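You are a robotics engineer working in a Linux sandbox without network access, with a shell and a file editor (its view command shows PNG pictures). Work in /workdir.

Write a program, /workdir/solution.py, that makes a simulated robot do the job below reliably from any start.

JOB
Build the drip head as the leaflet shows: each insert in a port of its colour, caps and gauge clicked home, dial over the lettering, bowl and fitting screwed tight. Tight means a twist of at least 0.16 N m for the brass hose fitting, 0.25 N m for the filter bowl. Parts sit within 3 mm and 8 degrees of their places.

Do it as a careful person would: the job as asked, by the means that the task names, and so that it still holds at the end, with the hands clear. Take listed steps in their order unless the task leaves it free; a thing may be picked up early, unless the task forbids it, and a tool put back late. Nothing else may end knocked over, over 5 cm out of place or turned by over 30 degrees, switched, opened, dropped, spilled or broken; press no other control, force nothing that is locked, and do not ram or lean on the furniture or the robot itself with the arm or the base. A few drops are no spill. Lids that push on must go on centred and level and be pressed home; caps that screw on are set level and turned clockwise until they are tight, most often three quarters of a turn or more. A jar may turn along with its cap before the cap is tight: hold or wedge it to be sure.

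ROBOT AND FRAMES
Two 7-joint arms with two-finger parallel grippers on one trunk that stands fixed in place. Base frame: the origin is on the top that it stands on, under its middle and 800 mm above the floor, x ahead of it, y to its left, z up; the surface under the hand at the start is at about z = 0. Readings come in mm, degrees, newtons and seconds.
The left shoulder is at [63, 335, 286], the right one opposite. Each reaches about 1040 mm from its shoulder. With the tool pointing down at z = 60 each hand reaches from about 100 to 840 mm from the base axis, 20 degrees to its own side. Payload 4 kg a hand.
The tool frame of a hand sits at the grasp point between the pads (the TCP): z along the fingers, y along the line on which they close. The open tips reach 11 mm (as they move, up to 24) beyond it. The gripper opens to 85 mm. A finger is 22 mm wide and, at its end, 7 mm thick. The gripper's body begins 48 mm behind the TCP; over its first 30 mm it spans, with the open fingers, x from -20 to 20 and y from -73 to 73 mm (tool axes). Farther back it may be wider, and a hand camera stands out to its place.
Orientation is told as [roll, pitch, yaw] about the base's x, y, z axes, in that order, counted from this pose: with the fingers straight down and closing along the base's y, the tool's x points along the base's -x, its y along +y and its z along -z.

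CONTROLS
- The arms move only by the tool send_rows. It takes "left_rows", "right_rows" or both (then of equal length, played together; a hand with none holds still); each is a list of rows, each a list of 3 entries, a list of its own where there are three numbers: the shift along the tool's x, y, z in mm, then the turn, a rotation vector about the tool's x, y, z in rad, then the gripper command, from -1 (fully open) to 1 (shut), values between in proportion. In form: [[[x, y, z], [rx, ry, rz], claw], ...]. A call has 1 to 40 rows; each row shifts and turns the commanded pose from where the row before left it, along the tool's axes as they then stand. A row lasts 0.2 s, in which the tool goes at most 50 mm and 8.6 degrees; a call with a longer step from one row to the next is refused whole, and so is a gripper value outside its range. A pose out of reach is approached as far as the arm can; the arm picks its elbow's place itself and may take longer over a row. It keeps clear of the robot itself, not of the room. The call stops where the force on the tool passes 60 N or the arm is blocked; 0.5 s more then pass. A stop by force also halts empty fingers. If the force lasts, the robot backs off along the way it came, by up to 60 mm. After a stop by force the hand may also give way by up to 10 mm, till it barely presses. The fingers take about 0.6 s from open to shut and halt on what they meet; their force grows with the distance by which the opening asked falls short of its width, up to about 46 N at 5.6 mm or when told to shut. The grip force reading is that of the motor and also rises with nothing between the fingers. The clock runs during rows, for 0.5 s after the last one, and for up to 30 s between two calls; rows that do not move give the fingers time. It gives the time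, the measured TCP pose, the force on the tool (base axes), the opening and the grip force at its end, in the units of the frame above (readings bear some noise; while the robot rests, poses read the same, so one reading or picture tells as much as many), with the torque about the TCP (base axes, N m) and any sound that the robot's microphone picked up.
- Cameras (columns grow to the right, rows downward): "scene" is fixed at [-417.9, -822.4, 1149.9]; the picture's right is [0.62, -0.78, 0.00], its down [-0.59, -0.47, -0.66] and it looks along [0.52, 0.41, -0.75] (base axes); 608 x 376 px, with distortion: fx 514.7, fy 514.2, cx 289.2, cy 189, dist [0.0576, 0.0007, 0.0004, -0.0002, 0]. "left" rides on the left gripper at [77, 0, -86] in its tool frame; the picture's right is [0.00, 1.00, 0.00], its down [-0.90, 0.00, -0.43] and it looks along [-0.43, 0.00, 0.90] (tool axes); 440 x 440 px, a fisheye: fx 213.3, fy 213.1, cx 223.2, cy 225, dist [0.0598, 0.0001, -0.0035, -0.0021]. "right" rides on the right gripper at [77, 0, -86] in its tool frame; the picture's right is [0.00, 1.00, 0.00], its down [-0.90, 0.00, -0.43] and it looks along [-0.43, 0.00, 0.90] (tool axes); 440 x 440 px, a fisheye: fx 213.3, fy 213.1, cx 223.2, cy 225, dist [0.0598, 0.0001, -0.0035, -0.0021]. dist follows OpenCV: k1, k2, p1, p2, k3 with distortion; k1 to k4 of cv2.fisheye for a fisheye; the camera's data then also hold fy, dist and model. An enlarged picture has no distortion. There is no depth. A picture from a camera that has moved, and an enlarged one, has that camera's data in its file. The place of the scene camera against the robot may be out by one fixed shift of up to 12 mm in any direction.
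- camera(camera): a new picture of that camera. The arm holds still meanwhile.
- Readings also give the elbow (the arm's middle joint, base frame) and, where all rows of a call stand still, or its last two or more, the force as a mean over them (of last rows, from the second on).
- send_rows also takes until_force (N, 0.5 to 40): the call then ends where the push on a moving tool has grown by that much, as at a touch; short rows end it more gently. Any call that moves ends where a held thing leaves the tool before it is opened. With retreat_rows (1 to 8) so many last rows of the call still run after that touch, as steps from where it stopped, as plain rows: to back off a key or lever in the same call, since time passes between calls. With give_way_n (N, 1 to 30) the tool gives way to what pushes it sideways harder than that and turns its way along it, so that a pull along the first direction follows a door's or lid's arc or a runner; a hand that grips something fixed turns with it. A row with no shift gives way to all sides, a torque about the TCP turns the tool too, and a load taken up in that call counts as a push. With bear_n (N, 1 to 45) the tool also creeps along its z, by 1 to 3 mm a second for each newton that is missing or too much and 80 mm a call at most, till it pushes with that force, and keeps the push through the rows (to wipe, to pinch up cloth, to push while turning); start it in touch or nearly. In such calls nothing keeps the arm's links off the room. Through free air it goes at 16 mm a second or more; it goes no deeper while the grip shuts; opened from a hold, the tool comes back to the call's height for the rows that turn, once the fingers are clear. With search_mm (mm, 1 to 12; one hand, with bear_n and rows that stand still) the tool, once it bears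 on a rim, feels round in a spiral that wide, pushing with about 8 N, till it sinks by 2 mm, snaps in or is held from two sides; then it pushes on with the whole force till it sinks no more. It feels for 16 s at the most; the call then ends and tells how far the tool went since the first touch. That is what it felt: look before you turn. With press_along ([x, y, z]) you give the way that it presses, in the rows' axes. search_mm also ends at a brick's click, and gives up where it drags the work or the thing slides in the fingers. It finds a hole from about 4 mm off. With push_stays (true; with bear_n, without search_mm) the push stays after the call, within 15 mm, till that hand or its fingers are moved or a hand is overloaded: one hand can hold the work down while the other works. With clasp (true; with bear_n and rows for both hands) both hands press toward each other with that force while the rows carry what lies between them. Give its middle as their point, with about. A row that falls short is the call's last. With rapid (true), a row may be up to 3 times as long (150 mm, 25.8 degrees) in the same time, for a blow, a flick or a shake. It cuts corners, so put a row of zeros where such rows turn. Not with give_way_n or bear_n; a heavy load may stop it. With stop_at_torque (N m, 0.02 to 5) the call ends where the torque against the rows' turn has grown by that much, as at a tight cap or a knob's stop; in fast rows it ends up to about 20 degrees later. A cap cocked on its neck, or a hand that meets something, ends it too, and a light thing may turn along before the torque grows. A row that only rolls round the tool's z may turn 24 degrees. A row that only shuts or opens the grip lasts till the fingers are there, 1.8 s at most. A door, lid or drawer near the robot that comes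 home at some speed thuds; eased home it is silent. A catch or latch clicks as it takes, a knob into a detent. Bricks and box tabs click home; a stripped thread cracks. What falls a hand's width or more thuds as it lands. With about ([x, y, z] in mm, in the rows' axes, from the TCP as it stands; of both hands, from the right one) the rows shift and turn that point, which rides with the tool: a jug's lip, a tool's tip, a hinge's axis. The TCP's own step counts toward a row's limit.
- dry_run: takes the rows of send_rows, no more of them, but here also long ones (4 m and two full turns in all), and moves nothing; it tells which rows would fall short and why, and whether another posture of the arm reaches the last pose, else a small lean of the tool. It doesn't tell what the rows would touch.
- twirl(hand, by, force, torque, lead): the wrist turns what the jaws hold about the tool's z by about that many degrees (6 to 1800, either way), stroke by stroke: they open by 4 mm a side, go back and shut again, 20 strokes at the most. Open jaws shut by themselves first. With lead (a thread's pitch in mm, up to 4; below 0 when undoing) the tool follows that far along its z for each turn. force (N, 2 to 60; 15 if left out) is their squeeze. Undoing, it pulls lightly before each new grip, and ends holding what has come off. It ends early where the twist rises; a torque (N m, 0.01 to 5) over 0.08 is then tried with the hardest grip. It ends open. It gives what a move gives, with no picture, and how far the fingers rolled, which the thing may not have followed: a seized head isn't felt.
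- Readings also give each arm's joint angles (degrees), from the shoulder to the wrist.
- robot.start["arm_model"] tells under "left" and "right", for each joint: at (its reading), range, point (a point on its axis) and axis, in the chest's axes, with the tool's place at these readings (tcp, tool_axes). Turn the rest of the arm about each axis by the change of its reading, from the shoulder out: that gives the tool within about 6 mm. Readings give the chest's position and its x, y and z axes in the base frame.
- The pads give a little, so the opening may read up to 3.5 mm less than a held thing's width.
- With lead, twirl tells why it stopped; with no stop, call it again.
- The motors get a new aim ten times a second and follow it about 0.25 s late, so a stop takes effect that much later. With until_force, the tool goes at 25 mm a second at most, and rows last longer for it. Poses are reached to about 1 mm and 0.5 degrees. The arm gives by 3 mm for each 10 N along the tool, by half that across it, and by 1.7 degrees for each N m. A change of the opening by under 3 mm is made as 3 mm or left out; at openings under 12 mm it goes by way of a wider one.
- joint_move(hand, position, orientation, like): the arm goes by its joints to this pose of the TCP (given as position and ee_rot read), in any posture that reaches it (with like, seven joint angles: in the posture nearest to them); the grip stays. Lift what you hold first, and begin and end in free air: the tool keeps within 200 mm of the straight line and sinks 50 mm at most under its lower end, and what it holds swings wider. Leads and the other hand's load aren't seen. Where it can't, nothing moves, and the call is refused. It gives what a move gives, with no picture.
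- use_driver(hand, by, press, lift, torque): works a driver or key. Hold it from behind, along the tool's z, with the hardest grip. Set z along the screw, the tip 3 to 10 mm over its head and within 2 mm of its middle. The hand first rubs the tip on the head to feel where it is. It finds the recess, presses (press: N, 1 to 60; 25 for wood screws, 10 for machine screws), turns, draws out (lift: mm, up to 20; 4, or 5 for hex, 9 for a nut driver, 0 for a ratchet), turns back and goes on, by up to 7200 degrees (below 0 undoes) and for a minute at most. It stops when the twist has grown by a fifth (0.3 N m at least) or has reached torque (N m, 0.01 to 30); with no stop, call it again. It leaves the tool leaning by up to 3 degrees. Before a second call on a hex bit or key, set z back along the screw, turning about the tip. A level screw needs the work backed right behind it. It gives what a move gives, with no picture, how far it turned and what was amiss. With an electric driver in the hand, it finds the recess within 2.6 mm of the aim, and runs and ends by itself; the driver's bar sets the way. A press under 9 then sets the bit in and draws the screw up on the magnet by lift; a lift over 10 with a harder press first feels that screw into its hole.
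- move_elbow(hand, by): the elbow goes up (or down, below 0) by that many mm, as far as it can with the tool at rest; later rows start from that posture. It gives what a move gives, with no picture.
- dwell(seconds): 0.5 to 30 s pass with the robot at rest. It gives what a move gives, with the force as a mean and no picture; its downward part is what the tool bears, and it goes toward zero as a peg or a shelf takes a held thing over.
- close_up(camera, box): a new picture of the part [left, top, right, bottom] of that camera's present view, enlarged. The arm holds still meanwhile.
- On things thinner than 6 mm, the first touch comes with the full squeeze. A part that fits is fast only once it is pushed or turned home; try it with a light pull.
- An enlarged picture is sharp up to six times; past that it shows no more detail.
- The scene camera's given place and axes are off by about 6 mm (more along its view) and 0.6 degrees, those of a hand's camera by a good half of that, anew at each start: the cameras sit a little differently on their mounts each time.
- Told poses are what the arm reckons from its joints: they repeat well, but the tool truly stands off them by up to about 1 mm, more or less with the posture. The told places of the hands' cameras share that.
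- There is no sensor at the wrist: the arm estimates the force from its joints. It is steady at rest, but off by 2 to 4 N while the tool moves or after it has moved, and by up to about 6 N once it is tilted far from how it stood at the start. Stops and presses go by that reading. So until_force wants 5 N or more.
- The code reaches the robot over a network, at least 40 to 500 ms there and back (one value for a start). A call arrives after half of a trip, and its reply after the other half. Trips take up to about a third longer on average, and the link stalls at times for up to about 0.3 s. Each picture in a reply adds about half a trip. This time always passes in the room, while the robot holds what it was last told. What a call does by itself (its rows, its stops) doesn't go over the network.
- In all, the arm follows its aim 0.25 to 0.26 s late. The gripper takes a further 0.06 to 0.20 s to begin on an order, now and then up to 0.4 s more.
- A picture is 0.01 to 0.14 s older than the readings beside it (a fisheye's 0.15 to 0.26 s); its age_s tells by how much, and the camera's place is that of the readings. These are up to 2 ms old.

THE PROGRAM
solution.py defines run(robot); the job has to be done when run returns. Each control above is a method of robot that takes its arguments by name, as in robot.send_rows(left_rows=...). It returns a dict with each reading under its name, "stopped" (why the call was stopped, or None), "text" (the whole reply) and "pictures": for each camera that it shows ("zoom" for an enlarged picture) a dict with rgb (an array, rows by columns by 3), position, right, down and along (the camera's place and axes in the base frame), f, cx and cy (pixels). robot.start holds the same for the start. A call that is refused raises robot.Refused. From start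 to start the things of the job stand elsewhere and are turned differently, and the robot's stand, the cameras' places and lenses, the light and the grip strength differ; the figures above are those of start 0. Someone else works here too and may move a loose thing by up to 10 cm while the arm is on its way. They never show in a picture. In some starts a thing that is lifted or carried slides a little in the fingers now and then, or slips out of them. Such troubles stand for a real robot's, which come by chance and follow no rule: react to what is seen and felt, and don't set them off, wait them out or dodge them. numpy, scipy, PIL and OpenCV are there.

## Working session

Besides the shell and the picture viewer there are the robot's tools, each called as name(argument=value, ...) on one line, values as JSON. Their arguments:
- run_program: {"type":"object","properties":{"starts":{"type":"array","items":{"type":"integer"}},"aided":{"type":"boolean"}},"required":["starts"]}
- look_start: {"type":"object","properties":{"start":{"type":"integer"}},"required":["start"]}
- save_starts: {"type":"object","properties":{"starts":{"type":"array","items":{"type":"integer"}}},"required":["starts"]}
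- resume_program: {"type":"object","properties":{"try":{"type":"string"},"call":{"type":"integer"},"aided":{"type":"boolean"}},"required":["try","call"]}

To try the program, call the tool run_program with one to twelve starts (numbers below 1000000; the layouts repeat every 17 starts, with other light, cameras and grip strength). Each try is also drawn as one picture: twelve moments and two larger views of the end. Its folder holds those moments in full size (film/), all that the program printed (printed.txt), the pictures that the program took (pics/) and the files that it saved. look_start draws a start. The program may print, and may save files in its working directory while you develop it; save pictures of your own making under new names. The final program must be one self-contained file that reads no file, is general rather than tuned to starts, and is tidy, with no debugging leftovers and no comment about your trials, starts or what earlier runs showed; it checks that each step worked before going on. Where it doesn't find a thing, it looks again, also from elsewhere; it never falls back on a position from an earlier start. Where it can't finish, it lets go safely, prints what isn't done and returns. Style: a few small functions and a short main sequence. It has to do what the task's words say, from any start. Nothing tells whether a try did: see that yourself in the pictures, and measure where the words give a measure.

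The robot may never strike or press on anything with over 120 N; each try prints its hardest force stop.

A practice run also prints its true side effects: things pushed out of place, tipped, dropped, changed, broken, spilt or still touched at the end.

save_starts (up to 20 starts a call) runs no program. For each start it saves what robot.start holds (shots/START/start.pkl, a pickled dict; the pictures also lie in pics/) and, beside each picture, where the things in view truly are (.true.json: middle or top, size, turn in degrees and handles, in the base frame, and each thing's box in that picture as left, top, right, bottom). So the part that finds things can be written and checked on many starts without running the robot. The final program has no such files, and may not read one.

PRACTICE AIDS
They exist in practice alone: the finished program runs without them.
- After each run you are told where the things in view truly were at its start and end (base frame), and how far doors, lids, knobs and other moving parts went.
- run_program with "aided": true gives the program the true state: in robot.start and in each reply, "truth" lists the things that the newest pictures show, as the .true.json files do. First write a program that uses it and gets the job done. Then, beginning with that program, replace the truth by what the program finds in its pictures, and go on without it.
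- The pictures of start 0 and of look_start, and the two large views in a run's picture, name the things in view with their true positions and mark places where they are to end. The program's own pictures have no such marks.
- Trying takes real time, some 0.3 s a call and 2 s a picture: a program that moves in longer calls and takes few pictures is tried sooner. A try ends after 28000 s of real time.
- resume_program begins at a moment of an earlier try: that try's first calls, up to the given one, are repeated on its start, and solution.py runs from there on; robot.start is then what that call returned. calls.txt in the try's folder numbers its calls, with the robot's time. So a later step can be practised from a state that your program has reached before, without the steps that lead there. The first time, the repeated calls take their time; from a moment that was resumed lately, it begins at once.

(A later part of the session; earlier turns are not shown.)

```bash
cd /workdir && cat src/50_world.py src/55_find.py
```

```text
# ---------------------------------------------------------------- the kit and the bench

HUES = {"red": 2, "green": 127, "blue": 221}


class Kind:
    """A sort of part. `middle` is the height of its body's middle; a colour is hue, saturation."""

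    def __init__(self, name, count, colour, middle, *pieces):
        self.name, self.count, self.colour, self.middle = name, count, colour, middle
        self.shape = Shape(*pieces)
        self.radius = max(r for r, _ in pieces[0][1])
        self.step = 1 + self.radius / 7
        self.height = max(carry(frame, [z * Z + r * X for r, z in profile])[:, 2].max()
                          for frame, profile, _ in pieces)
        self.marks = lattice((-0.4 * self.radius, 0.4 * self.radius), (-0.4 * self.radius, 0.4 * self.radius),
                             middle + np.array([-0.4, 0.4]) * min(middle, self.height - middle))
        frame, profile, _ = pieces[0]
        body = [z for r, z in profile if r > 0.85 * self.radius]
        self.bars = [(frame @ pose((body[0] + body[-1]) / 2 * Z), (body[-1] - body[0]) / 2, 2 * self.radius)]
        self.ends = [np.eye(4)]
        if len(pieces) == 1 and profile[0][0] == profile[-1][0]:
            self.ends.append(pose(self.height * Z) @ turn(Y, 180))
        if len(pieces) == 1:
            self.bars.append((pose(self.height / 2 * Z) @ turn(Y, 90) @ turn(Z, 90), max(profile[-1][0], 3), self.height))

    def lying(self, heading):
        """On its side with its middle over the origin and its top toward the heading."""
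        lift = 10 if self is GAUGE else self.radius
        return turn(Z, heading + 180) @ pose(lift * Z) @ turn(Y, -90) @ pose(-self.middle * Z)

    def rests(self):
        """The ways in which it can be at rest, as far as its outline tells them apart."""
        standing = np.arange(0, 180, 10) if self is GAUGE else [0]
        lying = np.arange(0, 360 if self in (CAP, FITTING, BOWL, GAUGE) else 180, 15)
        on_rim = pose(22 * Z) @ turn(Y, -70) @ turn(Z, 90) @ pose(-self.middle * Z)
        groups = [[turn(Z, h) for h in standing], [self.lying(h) for h in lying], [turn(Z, h) @ on_rim for h in lying]]
        return groups[:{SEAL: 1, GAUGE: 3}.get(self, 2)]


SEAL = Kind("seal", 1, (17, 0.45), 3, turned([(27, 0), (27, 6)], [(20.3, 6)]))
SEAL.marks = np.array([turn(Z, a)[:3, 0] * 23.6 + 6 * Z for a in range(0, 360, 45)])
STRAINER = Kind("strainer", 1, GREY, 14, turned([(6.8, 0), (8, 1.2), (8, 26.8), (6.8, 28)]))
SCREEN = Kind("screen", 1, GREY, 25, turned([(13.45, 0), (13.45, 50)], [(10, 0), (10, 50)]))
FITTING = Kind("fitting", 1, (43, 0.5), 16, turned(
    [(16.7, 0), (16.7, 32), (8, 32), (8, 41.8), (6.3, 44), (8, 46.7), (8, 56.3), (6.8, 58)]))
BOWL = Kind("bowl", 1, (183, 0.25), 37, turned(
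    [(26.6, 0), (26.6, 66), (26, 71), (19, 74.3), (10, 76.5), (2, 77.2)], [(21.5, 0), (26, 71)]))
INSERTS = {name: Kind(f"{name} insert", 2, (hue, 0.22), 14,
                      turned([(6.1, 0), (7, 0.9), (7, 27.1), (6.1, 28)]))
           for name, hue in HUES.items()}
CAP = Kind("cap", 6, BLACK, 16.5, turned(
    [(14, 0), (14, 30.9), (12, 33), (2.4, 33), (2.4, 39.6), (3.3, 39.6), (2, 47)]))
GAUGE = Kind("gauge", 1, GREY, 49,
             turned([(22, -10), (22, 10)], frame=pose(49 * Z) @ turn(Y, -90)),
             turned([(5, 0), (5, 15), (7, 15), (7, 27)]))
GAUGE.bars += [(pose(19 * Z), 6, 15), (pose(49 * Z) @ turn(Z, 90), 12, 20)]
STEMS = {FITTING: (38, 56, FITTING.colour), GAUGE: (4, 22, FITTING.colour), CAP: (38, 44, BLACK)}

# The manifold's frame has its origin on the table under the gauge's socket and y toward the inlet.
DECK = 49.0
PORTS = lattice((-25, 25), (-147.5, -97.5, -47.5), [0])
SOCKET, BOSS, INLET = lattice([0], (0, 76.3, 146.3), [0])
PORT = [(10.6, DECK), (10.6, 63.2)], [(8.15, 63.2), (14.5, DECK), (18.6, DECK)]
MANIFOLD = Shape(
    *[turned(*PORT, pose(port)) for port in PORTS],
    turned([(9.9, DECK), (9.9, 65.4)], [(6.1, 65.4)], pose(SOCKET)),
    turned([(19.5, DECK), (19.5, 65.7), (18, 67.6), (8.85, 67.6), (8.85, 84.4)], (), pose(BOSS)),
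    turned([(11.5, DECK), (11.5, 63.5)], [(9.3, 63.5)], pose(INLET)))

# What parts can rest on, and what stands about, in the manifold's frame.
TABLE = box((-520, -590, -100), (700, 1200, 0))
BOARD = box((-112.5, -351, 0), (108.5, 356, 13))
BLOCK = box((-48, -173, 0), (48, 173, DECK))
RAILS = box((-15, 273, 0), (15, 336, 21))
HOLDER = rod((64.5, 226, 0), (64.5, 226, 30), 15)
LEANING = [(pose((x, 0, 0)) @ turn(Y, 27) @ frame, half) for x, (frame, half) in (
    (129, box((0, -325, -10), (150, 116, 310))),
    (119, box((0, 130, -10), (200, 400, 420))), (104, box((0, 130, 35), (200, 400, 420))),
    (93, box((0, 352, -10), (100, 520, 220))), (86, box((0, 352, 35), (100, 520, 220))))]
WATERING_CAN = [rod((325, -378, 30), (135, -401, 265), 22), box((300, -470, 0), (600, -300, 300)),
                rod((160, -398, 230), (300, -385, 260), 15)]
TOOLS = [rod((22, 578, 0), (22, 578, 60), 46), box((-102, 497, 0), (-68, 600, 35)), box((-130, 570, 0), (-40, 790, 45))]
BEHIND = [rod((135, 642, 0), (135, 642, 200), 75), box((190, 500, 0), (600, 900, 200)),
          box((260, -300, 0), (600, 500, 350))]
SCENERY = LEANING + WATERING_CAN + TOOLS + BEHIND

# The spray bottle beyond the end of the board; in its own frame the nozzle points along -y.
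SPRAYER = [rod((0, -17, 0), (0, -17, 105), 26), rod((0, 17, 0), (0, 17, 105), 26),
           rod((0, 0, 0), (0, 0, 135), 26), rod((0, 0, 0), (0, 0, 190), 18),
           box((-14, -59, 185), (14, 41, 224)), box((-9, -47, 145), (9, -28, 190))]


def ground(points, floors):
    """The points, put down on the highest of the floors beneath them."""
    points = np.array(points, float) * (1, 1, 0)
    for frame, half in floors:
        top = frame[2, 3] + half[2]
        over = distance(points * (1, 1, 0) + (top - 0.01) * Z, [(frame, half)]) < 0
        points[over, 2] = np.maximum(points[over, 2], top)
    return points


def scan(shape, rests, spots, views, screens, blur):
    """For each spot, the best agreement of the views with any of the rests there, and which."""
    sums, counts = np.zeros((len(rests), len(spots))), np.zeros(len(spots))
    cells = spots[:, :2] // 110 @ (1, 100)
    for cell in np.unique(cells):
        inside = np.flatnonzero(cells == cell)
        middle = spots[inside].mean(0)
        for view in views:
            seen = inside[view.shows(spots[inside] + 25 * Z, 10)]
            seen = seen[~hidden(spots[seen] + 25 * Z, view.camera[:3, 3], screens, range(0, 300, 20))]
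            if len(seen):
                counts[seen] += 1
                sums[:, seen] += [sweep(shape, pose(middle) @ rest, spots[seen] - middle, view, blur)
                                  for rest in rests]
    return sums.max(0) / (counts + 0.3), sums.argmax(0)


def peaks(spots, scores, count, apart):
    """The indices of the best spots that lie apart from one another."""
    scores, found = scores.copy(), []
    while len(found) < count and scores.max(initial=0) > 0:
        found.append(scores.argmax())
        scores[np.linalg.norm(spots[:, :2] - spots[found[-1], :2], axis=1) < apart] = 0
    return found


def find_manifold(views):
    """The pose under which all nine round features of the manifold lie on round edges."""
    xs, ys = np.arange(100, 500, 2.5), np.arange(-850, 600, 2.5)
    spots = lattice(xs, ys, [0])
    scores = scan(Shape(turned(*PORT)), [np.eye(4)], spots, views, [], 1.4)[0]
    guesses = np.array([pose(spots[i]) @ turn(Z, heading) @ pose(-port) for port in PORTS
                        for i in peaks(spots, scores, 4, 25) for heading in range(360)])
    cells = (carry(guesses, [*PORTS, SOCKET, BOSS, INLET]) - spots[0])[..., :2] / 2.5
    means = ndimage.map_coordinates(scores.reshape(len(xs), -1), cells.T, order=1).mean(0)
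    return guesses[means.argmax()] if means.max() > 0.4 else None


def find_sprayer(views, place):
    """The solids of the spray bottle near a place, found by its green body and its orange nozzle."""
    green, orange, oval = (127, 0.25), (35, 0.3), circle(1, 0, 0.4)[0]
    marks = [(oval * (22, 38, 0) + 65 * Z, green, 2), (oval * (30, 48, 0) + 65 * Z, green, -1),
             (lattice((-6, 0, 6), (-56, -46), [218]), orange, 1), (lattice((-6, 6), (-62, -40), [218]), orange, -0.5)]
    best = pose(place)
    for shifts, headings in ((patch(140, 7), range(0, 360, 15)), (patch(8, 1), range(-14, 15, 2))):
        guesses = np.array([best @ pose(shift) for shift in shifts])
        guesses = np.concatenate([guesses @ turn(Z, heading) for heading in headings])
        scores = sum(weight * view.tint(carry(guesses, points), colour).mean(1)
                     for view in views for points, colour, weight in marks)
        best = guesses[np.argmax(scores)]
    return placed(best, SPRAYER) if np.max(scores) > 0.5 * len(views) else []


def shifted(shape, tries, views, shifts, screens=(), blur=0.8):
    """The best of some poses, each under all of the shifts."""
    scores = np.array([sum(sweep(shape, T, shifts, view, blur, list(screens)) for view in views)
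                       for T in tries])
    which, where = np.unravel_index(scores.argmax(), scores.shape)
    return pose(shifts[where]) @ tries[which]


def fit_mount(hand, views, manifold):
    """Corrects a camera's mount so that its views agree about the manifold's pose."""
    def adopt(guess):
        hand.mount = nudge(np.eye(4), guess[:6])
        return manifold @ pose((*guess[6:8], 0)) @ turn(Z, guess[8])

    def misses(guess):
        T = adopt(guess)
        gaps = [(view.pixels(carry(T, points)) - pixels).ravel() / scale for view, points, pixels, scale in seen]
        return np.concatenate(gaps + [guess[:6] / (5, 5, 5, 0.4, 0.4, 0.4)])

    guess = np.zeros(9)
    for reach, slack in ((12, 4), (2, 1), (0, 0.5)):
        T, seen = adopt(guess), []
        for view in views:
            frame = pose(view.target(58))
            tries = [nudge(frame, a * np.eye(6)[5]) @ T for a in (-slack / 3, 0, slack / 3)]
            fit = refine(MANIFOLD, shifted(MANIFOLD, tries, [view], patch(reach, 1)), [view], frame,
                         slack * np.array([1, 1, 1, 0.2, 0.2, 0.4]))
            if match(MANIFOLD, fit, view) > 0.35:
                points = view.trace(MANIFOLD, fit, 15, [])[0]
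                seen.append((view, carry(np.linalg.inv(fit), points), view.pixels(points),
                             view.scale(frame[:3, 3])))
        if len(seen) < 4:
            raise Trouble(f"the {hand.side} camera does not make out the manifold")
        guess = optimize.least_squares(misses, guess, loss="soft_l1", f_scale=0.3).x
    return adopt(guess)


class Part:
    """A part, where it is, and how sure that is."""

    def __init__(self, kind, T, score=1.0):
        self.kind, self.pose, self.score = kind, T, score
        self.stops = []

    @property
    def centre(self):
        return carry(self.pose, [self.kind.middle * Z])[0]

    @property
    def stands(self):
        return self.pose[2, 2] > 0.8

    @property
    def solids(self):
        return placed(self.pose, self.kind.shape.solids)

    def corners(self, margin):
        """The corners of a box round it."""
        side = self.kind.radius + margin
        return carry(self.pose, lattice((-side, side), (-side, side), (0, self.kind.height)))

    def overlaps(self, other):
        return min(distance(carry(a.pose, a.kind.marks), b.solids).min()
                   for a, b in ((self, other), (other, self))) < 0.5


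def likeness(kind, T, views, screens):
    """How well the views bear out a part at that pose, in outline and colour."""
    scores, weights = [0], [0.1]
    for view in views:
        points, normals = view.trace(kind.shape, T, 1.5, screens)
        if len(points) > 20:
            colour = view.tint(carry(T, kind.marks), kind.colour).mean()
            scores.append(view.agreement(points, normals, 0.4, patch(0.5, 0.5)).max() * min(1, 0.2 + 1.3 * colour))
            weights.append(len(points) / len(view.trace(kind.shape, T, 1.5)[0]))
    return np.average(scores, weights=weights)


def fit_resting(kind, T, views, screens, reach):
    """A part near that pose, fitted as one that rests on something level."""
    frame, stands = pose(carry(T, [kind.middle * Z])[0]), T[2, 2] > 0.8
    turns = [0] if stands and kind is not GAUGE else range(-12, 13, 4)
    T = shifted(kind.shape, [nudge(frame, a * np.eye(6)[5]) @ T for a in turns], views, patch(reach, 1), screens)
    frame, lean = pose(carry(T, [kind.middle * Z])[0]), 0.02 if stands else 1.0
    T = refine(kind.shape, T, views, frame, (3, 3, 0.2, lean, lean, 5), screens, (2, 1.2, 0.8, 0.6))
    return Part(kind, dial_forward(T, views) if kind is GAUGE else T, likeness(kind, T, views, screens))


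def fit_leaning(part, views, screens):
    """A lying part, fitted anew as one that is propped up by an edge or by other things."""
    kind, frame = part.kind, pose(part.centre) @ turn(Z, np.degrees(np.arctan2(*part.pose[1::-1, 2])))
    tilts = lattice((-16, 0, 16) if kind is GAUGE else [0], range(-30, 31, 10), (-14, 0, 14))
    if kind is SEAL:
        tilts = patch(42, 12)
    shifts = lattice(np.arange(-7.5, 8, 1.5), np.arange(-7.5, 8, 1.5), np.arange(-8, 17, 2))
    T = shifted(kind.shape, [nudge(frame, (0, 0, 0, *tilt)) @ part.pose for tilt in tilts], views, shifts, screens, 1.0)
    T = refine(kind.shape, T, views, pose(Part(kind, T).centre), (5, 5, 5, 8, 8, 8), screens, (4, 3, 3, 2, 1.2, 0.8))
    return Part(kind, dial_forward(T, views) if kind is GAUGE else T, likeness(kind, T, views, screens))


def sense(kind, T, view):
    """How well a stem's colour or the bowl's ribs bear out the way in which a lying part points."""
    if kind in STEMS:
        low, high, colour = STEMS[kind]
        return 0.2 * view.tint(carry(T, lattice([0], [0], np.linspace(low, high, 6))), colour).mean()
    eye = carry(np.linalg.inv(T), [view.camera[:3, 3]])[0]
    a = np.arctan2(eye[1], eye[0]) + np.linspace(-1, 1, 110)
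    arcs = kind.radius * np.stack([np.cos(a), np.sin(a), 0 * a], -1) + np.arange(8)[:, None, None] * Z
    bands = np.array([carry(T, arcs + z * Z) for z in (54, 12)])
    ribs, smooth = map(view.stripes, bands)
    return 0.2 * (ribs - smooth) / (ribs + smooth + 0.01) * view.shows(bands).all()


def fit_either_way(kind, T, views, screens, reach, margin):
    """A resting part; if it lies, it is taken to point another way where that fits better by the margin."""
    def support(T):
        return np.mean([sense(kind, T, view) for view in views])

    seen = fit_resting(kind, T, views, screens, reach)
    doubtful = seen.score < 0.6 and (kind is SEAL or not seen.stands and seen.score > 0.2)
    if doubtful and np.ptp([view.told for view in views], axis=0).max() > 50:
        leaning = fit_leaning(seen, views, screens)
        seen = leaning if leaning.score > seen.score + 0.08 else seen
    if seen.stands or len(kind.ends) == 2 or seen.score < 0.2:
        return seen
    turns = range(20, 341, 10) if kind is GAUGE and abs(seen.pose[2, 0]) > 0.5 else [180]
    tries = [seen.pose @ nudge(pose(kind.middle * Z), a * np.eye(6)[3]) for a in turns]
    other = fit_resting(kind, max(tries, key=support), views, screens, reach)
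    return other if other.score + support(other.pose) > seen.score + support(seen.pose) + margin else seen


def tinted(kind, spots, views):
    """How far each spot shows the kind's colour, on average over the views."""
    marks = kind.marks if kind is SEAL else lattice([0], [0], (8, 16, 24))
    sums, counts = np.zeros(len(spots)), np.full(len(spots), 0.01)
    for view in views:
        seen = view.shows(spots + 15 * Z)
        if seen.any():
            sums[seen] += view.tint(spots[seen, None] + marks, kind.colour).mean(1)
            counts[seen] += 1
    return sums / counts


def candidates(kind, rests, spots, views, screens):
    """The likeliest places of a kind of part among the spots, each fitted to the views."""
    tint = tinted(kind, spots, views) if kind.colour != GREY else np.ones(len(spots))
    spots, tint, found = spots[tint > 0.2], tint[tint > 0.2], []
    scores, which = scan(kind.shape, rests, spots, views, screens, kind.step / 2)
    for i in peaks(spots, scores * np.minimum(0.2 + tint, 1), 2 * kind.count + 3, kind.radius + 4):
        near = [view for view in views if view.shows(spots[i] + 25 * Z)]
        about = nearby(screens, np.concatenate([np.linspace(spots[i], v.camera[:3, 3], 12) for v in near]), 70)
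        found.append(fit_either_way(kind, pose(spots[i]) @ rests[which[i]], near, about, 5, 0))
    return found


def fit_held(kind, T, view, screens):
    """A part near that pose, fitted as one that may have slid or tipped between the pads."""
    tool = view.hand.pose
    play = round(kind.radius / 4)
    shifts = lattice(range(-play, play + 1), [0], range(-3 - play, 15)) @ tool[:3, :3].T
    tries = [nudge(tool, a * np.eye(6)[4]) @ T for a in (0, -8, 8)]
    slid = shifted(kind.shape, tries, [view], shifts, screens)
    fits = [refine(kind.shape, start, [view], tool, (0.3, 0.2, 2, 0.3, 1, 0.3), screens) for start in (T, slid)]
    scores = [likeness(kind, fit, [view], screens) for fit in fits]
    best = int(scores[1] > scores[0] + 0.08)
    return Part(kind, fits[best], scores[best])


def dial_forward(T, views):
    """The gauge's pose, turned round if the ticks of its dial show on the other side."""
    evidence = 0
    for view in views:
        facing = T[:3, 0] @ unit(view.camera[:3, 3] - carry(T, [49 * Z])[0])
        face = T @ pose(49 * Z) @ turn(Y, np.copysign(90, facing))
        rings = carry(face, [circle(r, 10, r / 30)[0] for r in (14, 15, 16, 17)])
        if abs(facing) > 0.2 and view.shows(rings).all():
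            evidence += facing * np.clip(np.log(view.stripes(rings) / 0.062 + 0.01), -1, 1)
    return T @ turn(Z, 180 * (evidence > 0.03))


def port_colours(manifold, views):
    """The colour of each port; there are two of each."""
    names = 2 * list(HUES)
    tints = np.zeros((len(PORTS), len(names)))
    for view in views:
        for row, port in zip(tints, PORTS):
            ring = carry(manifold, port + circle(16.5, DECK, 5)[0])
            if view.shows(ring).all():
                row += [view.tint(ring, INSERTS[name].colour).mean() for name in names]
    return [names[k] for k in optimize.linear_sum_assignment(-tints)[1]]
```

```bash
cd /workdir && cat src/60_bench.py src/65_plan.py
```

```text
# ---------------------------------------------------------------- what the robot knows

ALL_ROUND = (135, 45, -45, -135)


class Bench:
    """The two hands and what is known about the things in front of them."""

    def __init__(self, robot):
        self.hands = [Hand(robot, "left"), Hand(robot, "right")]
        self.scenery = TRUNK + [box((100, -900, -100), (900, 900, 240)), box((450, -900, 0), (900, 900, 300))]
        self.loose, self.fitted, self.doubted, self.sprayer = [], [], [], []
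        self.manifold = self.origin = None
        self.part = self.move = None
        self.surveys = 0

    @property
    def floors(self):
        if self.origin is None:
            return []
        return placed(self.origin, [TABLE, BOARD, RAILS]) + placed(self.manifold, [BLOCK])

    def obstacles(self, but=None):
        """Everything but the floors. The poses of fitted parts are told in the manifold's frame."""
        built = MANIFOLD.solids + [BLOCK] + [solid for seat in self.fitted if seat is not but for solid in seat.solids]
        return (self.scenery + ([] if self.manifold is None else placed(self.manifold, built))
                + [solid for part in self.loose if part is not but for solid in part.solids])

    def screens(self, but=None):
        """What can hide a part from a camera."""
        return [solid for solid in self.obstacles(but) if solid is not self.scenery[-1]]

    def travel(self, hand, goal, then=(), but=None):
        """Takes a hand to a pose, once the other one is out of the way."""
        other = self.hands[hand is self.hands[0]]
        if not other.bearing:
            self.park(other)
        if hand.twisted and not len(hand.load):
            self.park(hand)
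        return hand.travel(goal, self.obstacles(but) + self.floors + other.solids(), then)

    def park(self, hand):
        """Takes an empty hand up and aside, and leaves its arm in an easy posture."""
        side = 1 if hand.side == "left" else -1
        place, yaw = [260, 676 * side, 370], -90 * side
        there = (np.linalg.norm(hand.aim[:3, 3] - place) < 30
                 or hand.travel(tool_pose(place, yaw), self.obstacles() + self.floors))
        if not there:
            hand.feel((370 - hand.aim[2, 3]) * Z, 12)
        if hand.pose[2, 3] > 300 and (hand.twisted or not there):
            hand.unwind(place, yaw)
        if np.linalg.norm(hand.aim[:3, 3] - place) > 30:
            raise Trouble(f"the {hand.side} arm finds no way to its resting place")

    def photograph(self, ys, xs=(180, 380)):
        """Views of the bench from high up, from each of these places along it."""
        views = []
        for k, y in sorted(enumerate(ys), key=lambda stop: (stop[1] > 0, abs(stop[1]))):
            hand, side = (self.hands[0], 1) if y > 0 else (self.hands[1], -1)
            if self.travel(hand, tool_pose((250 + 70 * (k % 2), y - 77 * side, 330), -90 * side)):
                views += [hand.look(lattice((-120, 120), (-120, 120), [20]) + (x, y, 0)) for x in xs]
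        return views

    def surround(self, spot, stations, hand=None):
        """Views of a spot; a station is a yaw, a height and the reach of the view in x and y."""
        hand = hand or min(self.hands, key=lambda each: abs(np.linalg.norm(spot - SHOULDERS[each.side]) - 520))
        out, views = unit((spot - SHOULDERS[hand.side]) * (1, 1, 0)), []
        places = [spot * (1, 1, 0) + back * out for back in sorted(range(-200, 200, 10), key=abs)]
        hand.asked = FULL_OPENING
        for yaw, height, x, y in stations:
            yaw += np.degrees(np.arctan2(out[1], out[0])) + 180
            tools = np.array([tool_pose(place + height * Z, yaw) for place in places])
            if self.travel(hand, tools[np.argmin(np.maximum(strain(hand.side, tools), 0.3))]):
                views.append(hand.look(places[0] + lattice((-x, x), (-y, y), [40])))
        return views

    def find_manifold(self):
        for hand in self.hands:
            hand.move(raised(hand.aim, 360 - hand.aim[2, 3]))
        views = []
        for ys in ((0, -200, -400), (100, 300, 500, -100, -300, -500, -700)):
            views += self.photograph(ys)
            found = find_manifold(views)
            if found is not None:
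                return self.lay_out(found)
        raise Trouble("the manifold is nowhere to be seen")

    def lay_out(self, manifold):
        self.manifold = self.origin = manifold
        self.scenery = TRUNK + self.sprayer + placed(manifold, SCENERY + [HOLDER])

    def find_sprayer(self):
        place = carry(self.origin @ BOARD[0], [(0, -BOARD[1][1] - 70, 0)])[0] * (1, 1, 0)
        self.sprayer = find_sprayer(self.surround(place, [(yaw, 330, 130, 130) for yaw in ALL_ROUND]), place)
        self.scenery = self.sprayer + self.scenery

    def calibrate(self, hand):
        """Looks at the manifold from all round, near and far, to correct the camera's mount."""
        line = carry(self.manifold, lattice([0], np.arange(-60, 160, 10), [0]))
        spot = line[np.argmin(np.maximum(np.linalg.norm(line - SHOULDERS[hand.side], axis=1), 690))]
        stations = [(yaw, 150, 45, 95) for yaw in ALL_ROUND] + [(yaw, 310, 45, 140) for yaw in (-60, 60)]
        return fit_mount(hand, self.surround(spot, stations, hand), self.manifold)

    def refit(self, views, place, screens=(), reach=5, turns=range(-2, 3)):
        """Corrects the manifold's pose by views of a place on it; tells whether they show it."""
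        if not views:
            return False
        shape = Shape(*MANIFOLD.pieces, *[(seat.pose @ frame, profile, rings) for seat in self.fitted
                                          for frame, profile, rings in seat.kind.shape.pieces])
        frame, screens = self.manifold @ pose(place + DECK * Z), [*screens, *placed(self.manifold, shape.solids)]
        tries = [nudge(frame, a * np.eye(6)[5]) @ self.manifold for a in turns]
        step = 1 + reach / 55
        starts = [self.manifold, shifted(shape, tries, views, patch(reach, step), screens, 0.6 * step)]
        fits = [refine(shape, start, views, frame, (2, 2, 0.02, 0.01, 0.01, 0.15 * len(views)), screens,
                       (1.5 * step, 1, 0.6)) for start in starts]
        scores = [sum(match(shape, fit, view, screens) for view in views) / len(views) for fit in fits]
        if max(scores) > 0.3:
            self.manifold = fits[np.argmax(scores)]
        return max(scores) > 0.3

    def examine(self, place):
        """Views of a place on the manifold from all round, once the manifold's pose is made sure of."""
        for _ in range(2):
            views = self.surround(carry(self.manifold, [place])[0], [(yaw, 210, 50, 50) for yaw in ALL_ROUND])
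            if self.refit(views, place):
                return views
            views = self.surround(self.manifold[:3, 3], [(yaw, 300, 110, 210) for yaw in ALL_ROUND])
            self.refit(views, SOCKET, reach=110, turns=np.arange(-30, 31, 1.5))
        raise Trouble("the manifold is not where it was")

    def missing(self, kind):
        return kind.count - sum(part.kind is kind for part in self.loose + self.fitted)

    def spots(self, kind, standing, views, middle, reach):
        """The places in the views at which a part of that kind could be at rest."""
        if kind is GAUGE and standing:
            spots = carry(self.origin @ HOLDER[0], patch(4, 2))
        else:
            spots = carry(self.origin, lattice(np.arange(-480, 260, kind.step), np.arange(-590, 700, kind.step), [0]))
        spots = spots[np.linalg.norm((spots - middle)[:, :2], axis=1) < reach]
        spots = ground(spots[sum((view.shows(spots) for view in views), np.zeros(len(spots))) > 0], self.floors)
        return spots if kind is GAUGE and standing else spots[distance(spots + 8 * Z, self.obstacles()) > 4]

    def detect(self, views, middle, reach, least):
        """Looks in the views for the parts whose places are not known, the plainest kinds first."""
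        for group in ([SEAL, BOWL, FITTING, *INSERTS.values()], [CAP, GAUGE, SCREEN], [STRAINER]):
            found, screens = [], self.screens()
            for kind in filter(self.missing, group):
                for lying, rests in enumerate(kind.rests()):
                    spots = self.spots(kind, not lying, views, middle, reach)
                    for part in candidates(kind, rests, spots, views, screens):
                        part.score *= 0.75 if lying and kind in (SCREEN, STRAINER) else 1
                        part.score *= 0.85 ** min(self.doubts(part), 2)
                        found.append(part)
            for part in sorted(found, key=lambda p: -p.score):
                free = distance(part.centre, self.obstacles()) > min(part.kind.radius / 2, 8)
                if part.score > least and self.missing(part.kind) and free and not any(map(part.overlaps, self.loose)):
                    self.loose.append(part)

    def survey(self):
        """Finds all loose parts anew; after the first time, farther out and from other places."""
        for hand in self.hands:
            hand.grip(FULL_OPENING)
        far, xs = (550, (-20, 180, 380)) if self.surveys else (450, (180, 380))
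        ys = self.origin[1, 3] + np.arange(-far, far + 1, 100) + (0, 50, -25, 25)[self.surveys % 4]
        views = self.photograph(ys, xs)
        self.surveys += 1
        self.loose = []
        self.detect(views, self.origin[:3, 3], far + 110, 0.25)
        return views

    def search(self, place):
        """Looks round a place for the parts whose places are not known."""
        self.detect(self.surround(place, [(yaw, 280, 115, 115) for yaw in ALL_ROUND]), place, 150, 0.42)

    def choose(self, kind):
        """The loose part to go on with: one already moved, or the freest, or what hems that in."""
        if not any(part.kind is kind for part in self.loose):
            self.survey()
        parts = [part for part in self.loose if part.kind is kind]
        if not parts:
            raise Trouble(f"no loose {kind.name} is to be seen")
        part = max(parts, key=lambda part: 100 * bool(part.stops) + 50 * part.score - 30 * self.doubts(part)
                   + min(distance(part.centre, self.obstacles(part)), 50))
        close = [other for other in self.loose if self.doubts(part) > self.doubts(other) + 1
                 and distance(part.centre, other.solids) < kind.radius + 40]
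        return (close + [part])[0]

    def doubts(self, part):
        """How often a part has given trouble in the place where it is."""
        return sum(other.kind is part.kind and other.overlaps(part) for other in self.doubted)


# ---------------------------------------------------------------- choosing how to move a part

HOVER = 70
HEADINGS = range(0, 360, 15)


class Hold:
    """The tool's pose in a part's frame, the width between the pads, and the room left on the way in."""

    def __init__(self, tool, width, room, cost):
        self.tool, self.width, self.room, self.cost = tool, width, room, cost

    def fits(self, kind):
        """Whether the tool is near enough to the part's axis to fit the part from this hold."""
        return abs(self.tool[2, 2]) > np.cos(np.radians(3 if kind in (FITTING, BOWL) else 43))


def holds(part, floors, makeshift=False):
    """The ways to take a part across its main bar or, as a makeshift, its other ones; as deep as the floor allows."""
    if part.kind is SEAL:
        for yaw, lean in itertools.product(HEADINGS, (-21, -14, 14, 21) if makeshift else (0, -7, 7)):
            yield Hold(tool_pose((0, 0, 0), yaw) @ turn(Y, lean) @ pose(-tip_reach(46) * Z), 26, 19, abs(lean) / 10)
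        return
    headings = [(end + skew, 1 + abs(skew) / 4) for end in (0, 180) for skew in range(-24, 25, 12)]
    for frame, half, width in part.kind.bars[1:] if makeshift else part.kind.bars[:1]:
        bar, tip = part.pose @ frame, tip_reach(width)
        line = carry(bar, np.arange(0.5 - half, half)[:, None] * Z)
        tips = lattice((-11, 11), np.outer((-1, 1), (width / 2, width / 2 + 14)).ravel(), [tip])
        offsets = patch(12, 3)[:, [0, 2, 1]] if makeshift else lattice([0], [0], np.linspace(-half, half, 7))
        places = bar @ np.array([pose(offset) for offset in offsets])
        for (heading, extra), lean in itertools.product(headings if makeshift else [(h, 0) for h in HEADINGS], range(0, 360, 10)):
            centred = turn(Z, heading) @ turn(Y, lean) @ DOWN @ pose((10 - tip) * Z)
            for tool in off_floor(places @ centred, tips, floors) if upright(bar @ centred) else ():
                cost = looseness(carry(np.linalg.inv(tool), line) - tip * Z) + extra
                yield from (Hold(np.linalg.inv(part.pose) @ tool, width, room, cost) for room in (7, 3.5)
                            if cost < np.inf and width + 2 * room < FULL_OPENING)


def off_floor(tools, tips, floors):
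    """The tool poses, lifted along their pads till the finger tips clear the floor."""
    corners = carry(tools, tips)
    depths = ground(corners.reshape(-1, 3), floors).reshape(corners.shape) - corners
    up = Z - tools[0, :3, 1] * tools[0, 2, 1]
    return [pose(up / up[2] * max(0, depth + 1.5)) @ tool for tool, depth in zip(tools, depths[..., 2].max(1))]


def looseness(line):
    """How poor a hold is whose line of touch has these points, a millimetre apart, told from the tips."""
    x, _, depth = -line.T
    length = np.sum((abs(x) < 10.5) & (depth > 0.5))
    if length < 5 or depth[abs(x) < 20].max() > 38:
        return np.inf
    return max(0, 2 - length / 10, 5 - length / 2) + abs(x.mean()) / 20


def upright(tools):
    return (tools[..., 2, 2] < -0.45) & (abs(tools[..., 2, 1]) < 0.4)


def effort(hand, tools):
    """For each tool pose, how awkward it is for an arm; infinite where it is out of the question."""
    load = np.max([strain(hand.side, T) for T in (tools, tools @ pose(-HOVER * Z), raised(tools, 60))], axis=0)
    cost = 2 * load ** 2 + 2 * (1 + tools[:, 2, 2]) + 2 * abs(tools[:, 2, 1])
    return np.where((load < 1) & upright(tools), cost, np.inf)


def risk(tools, width, room, obstacles, floors, own=()):
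    """For each tool pose, how near the hand comes to things as it opens or shuts there and leaves."""
    opening = width + 2 * room
    fingers = np.vstack([finger_points(width), finger_points(opening), finger_points(opening) - 35 * Z])
    body = np.vstack([body_points(opening), body_points(opening)[::2] - HOVER * Z])
    near = np.minimum(clearance(tools, fingers, obstacles), clearance(tools, finger_points(opening), own))
    near[clearance(tools, finger_points(opening + 3), floors) < 0.2] = -1
    far = np.minimum(clearance(tools, body, obstacles + floors), clearance(raised(tools, 50), body[::2], obstacles))
    costs = 4 * np.exp(-near.clip(0) / 3) + 3 * np.exp(-far.clip(0) / 10) + (near < 1) * (20 - 4 * near)
    return np.where((near > -1) & (far > 3), costs, np.inf)


def placings(bench, hand, part, hold, goals, extras=0):
    """What it costs to let go of a part at each of the goals; only the easier ones are weighed."""
    tools = goals @ hold.tool
    costs = effort(hand, tools) + extras
    easy = np.argsort(costs)[:min(np.isfinite(costs).sum(), 60)]
    risks = np.full(len(goals), np.inf)
    if len(easy):
        risks[easy] = risk(tools[easy], hold.width, hold.room, bench.obstacles(part), bench.floors)
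    return costs + risks


def plumb_effort(bench, spots, seat):
    """For each spot, how awkward it is for the better arm to go straight down both there and at the seat."""
    places = np.array([pose(spot) for spot in [*spots, seat]])
    efforts = [np.min([effort(hand, places @ turn(Z, yaw) @ DOWN) for yaw in ALL_ROUND], axis=0) for hand in bench.hands]
    return np.min([each[:-1] + each[-1] for each in efforts], axis=0).clip(0, 8)


def free_spots(bench, part, seat):
    """A few level places with room round them, from which the seat is easy to reach."""
    floors, size = bench.floors, max(part.kind.radius, part.kind.height / 2)
    spots = ground(carry(bench.origin, lattice(np.arange(-210, 100, 10), np.arange(-450, 450, 15), [0])), floors)
    level = np.all([ground(spots + p, floors)[:, 2] == spots[:, 2] for p in circle(size + 4, 0, size / 2)[0]], axis=0)
    spots = spots[level & (spots[:, 2] < 20)]
    room = distance(spots + 15 * Z, bench.obstacles(part) + placed(bench.origin, [RAILS])) - size
    room = np.where(spots[:, 2] > 1, room, np.minimum(room, distance(spots, placed(bench.origin, [BOARD])) - size))
    headroom = np.min([distance(spots + height * Z, bench.obstacles(part)) for height in (180, 260)], axis=0)
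    way = np.linalg.norm(spots - part.centre, axis=1) + np.linalg.norm(spots - seat, axis=1)
    merits = 400 + np.minimum(room, 50) + np.minimum(headroom, 110) - way / 8
    merits -= 15 * plumb_effort(bench, spots + part.kind.middle * Z, seat + part.kind.middle * Z)
    return spots[peaks(spots, (room > 22) * merits, 6, 70)]


def prospects(bench, part, rest, goals, seats):
    """For each pose in which a part can be laid down, what it then costs to bring it upright."""
    ways, costs = {}, np.full(len(goals), np.inf)
    for hold in sorted(holds(Part(part.kind, rest), [TABLE]), key=lambda hold: hold.cost):
        if upright(hold.tool) and abs((rest @ hold.tool)[2, 1]) < 0.1 and (part.kind is not GAUGE or hold.fits(GAUGE)):
            ways.setdefault(tuple(hold.tool[:3, :3].round(1).ravel()), hold)
    for hand, hold in itertools.product(bench.hands, ways.values()):
        then = placings(bench, hand, part, hold, seats).min() if part.kind is GAUGE else 0
        costs = np.minimum(costs, placings(bench, hand, part, hold, goals, then))
    return costs


def destinations(bench, part, seat):
    """Where a part may go next, with what that costs later: its seat, onto its foot, onto its side."""
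    kind, place = part.kind, bench.manifold @ seat.at(seat.release)
    turns = np.array([turn(Z, heading) @ end for heading in HEADINGS for end in kind.ends])
    seats = place @ (turns[:1] if kind is GAUGE else turns)
    if kind is seat.kind:
        yield "seat", seats, 0
    spots = [pose(spot) for spot in free_spots(bench, part, place[:3, 3])]

    def detour(goals):
        way = sum(np.linalg.norm(goals[:, :3, 3] - end, axis=1) for end in (part.centre, place[:3, 3]))
        return way / 400 + sum(4 + 3 * (np.linalg.norm((goals[:, :3, 3] - stop)[:, :2], axis=1) < 60) for stop in part.stops)

    if spots and kind is not GAUGE:
        goals = np.concatenate([spot @ turns for spot in spots])
        later = plumb_effort(bench, np.array(spots)[:, :3, 3] + kind.middle * Z, place[:3, 3] + kind.middle * Z)
        yield "stand", goals, 5 + detour(goals) + later.repeat(len(turns))
    for roll in () if not spots else (0, 180) if kind is GAUGE else () if part.stands else (0,):
        rest = kind.lying(0) @ turn(Z, roll)
        goals = np.array([spot @ turn(Z, heading) @ rest for spot in spots for heading in HEADINGS])
        later = np.minimum(prospects(bench, part, rest, goals, seats), 15)
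        yield "lay", goals, 9 + len(part.stops) + detour(goals) + later


class Move:
    """One hand's way to take a part, and the poses in which it can let go of it, the best first."""

    def __init__(self, hand, hold, purpose, goals, costs):
        self.hand, self.hold, self.purpose, self.cost = hand, hold, purpose, costs.min()
        self.goals = goals[np.argsort(costs)[:np.isfinite(costs).sum()]]


def pickings(bench, part, makeshift=False):
    """The hands and holds with which a part can be taken, the cheapest first."""
    options, found = list(holds(part, bench.floors, makeshift)), []
    for width, room in {(hold.width, hold.room) for hold in options}:
        alike = [hold for hold in options if (hold.width, hold.room) == (width, room)]
        tools = part.pose @ np.array([hold.tool for hold in alike])
        costs = risk(tools, width, room, bench.obstacles(part), bench.floors, part.solids) + [hold.cost for hold in alike]
        for hand in bench.hands:
            totals = costs + effort(hand, tools) + 0.3 * (np.linalg.norm(hand.aim[:3, 3] - part.centre) > 400)
            totals += np.clip(-3 * tools[:, 2, 0] - 1, 0, 1) + hand.wariness(tools)
            found += [(total, hand, hold) for total, hold in zip(totals, alike) if total < np.inf]
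    hard = bench.doubts(part) or all(total > 6 for total, _, _ in found) or part.kind is GAUGE and not part.stands
    if hard and not makeshift:
        found += pickings(bench, part, True)
    return sorted(found, key=lambda option: option[0])


def plan(bench, part, seat):
    """The moves that bring a part nearer to its seat, the best first."""
    picks, moves = pickings(bench, part), []
    marks = [(0, 0, 0), (0, 0, 30), (30 * (part.kind is GAUGE), 0, 0)]
    for purpose, goals, extras in destinations(bench, part, seat):
        known = {}
        for cost, hand, hold in picks:
            if len(moves) > 20 and cost + np.min(extras) > min(move.cost for move in moves):
                break
            if purpose != "seat" or hold.fits(part.kind):
                key = hand, *np.round(carry(np.linalg.inv(hold.tool), marks).ravel() / 2)
                if key not in known:
                    known[key] = placings(bench, hand, part, hold, goals, extras)
                if known[key].min() < np.inf:
                    moves.append(Move(hand, hold, purpose, goals, cost + known[key]))
        if len(moves) > 20 and min(move.cost for move in moves) < np.min(extras) + 5:
            break
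    return sorted(moves, key=lambda move: move.cost)
```

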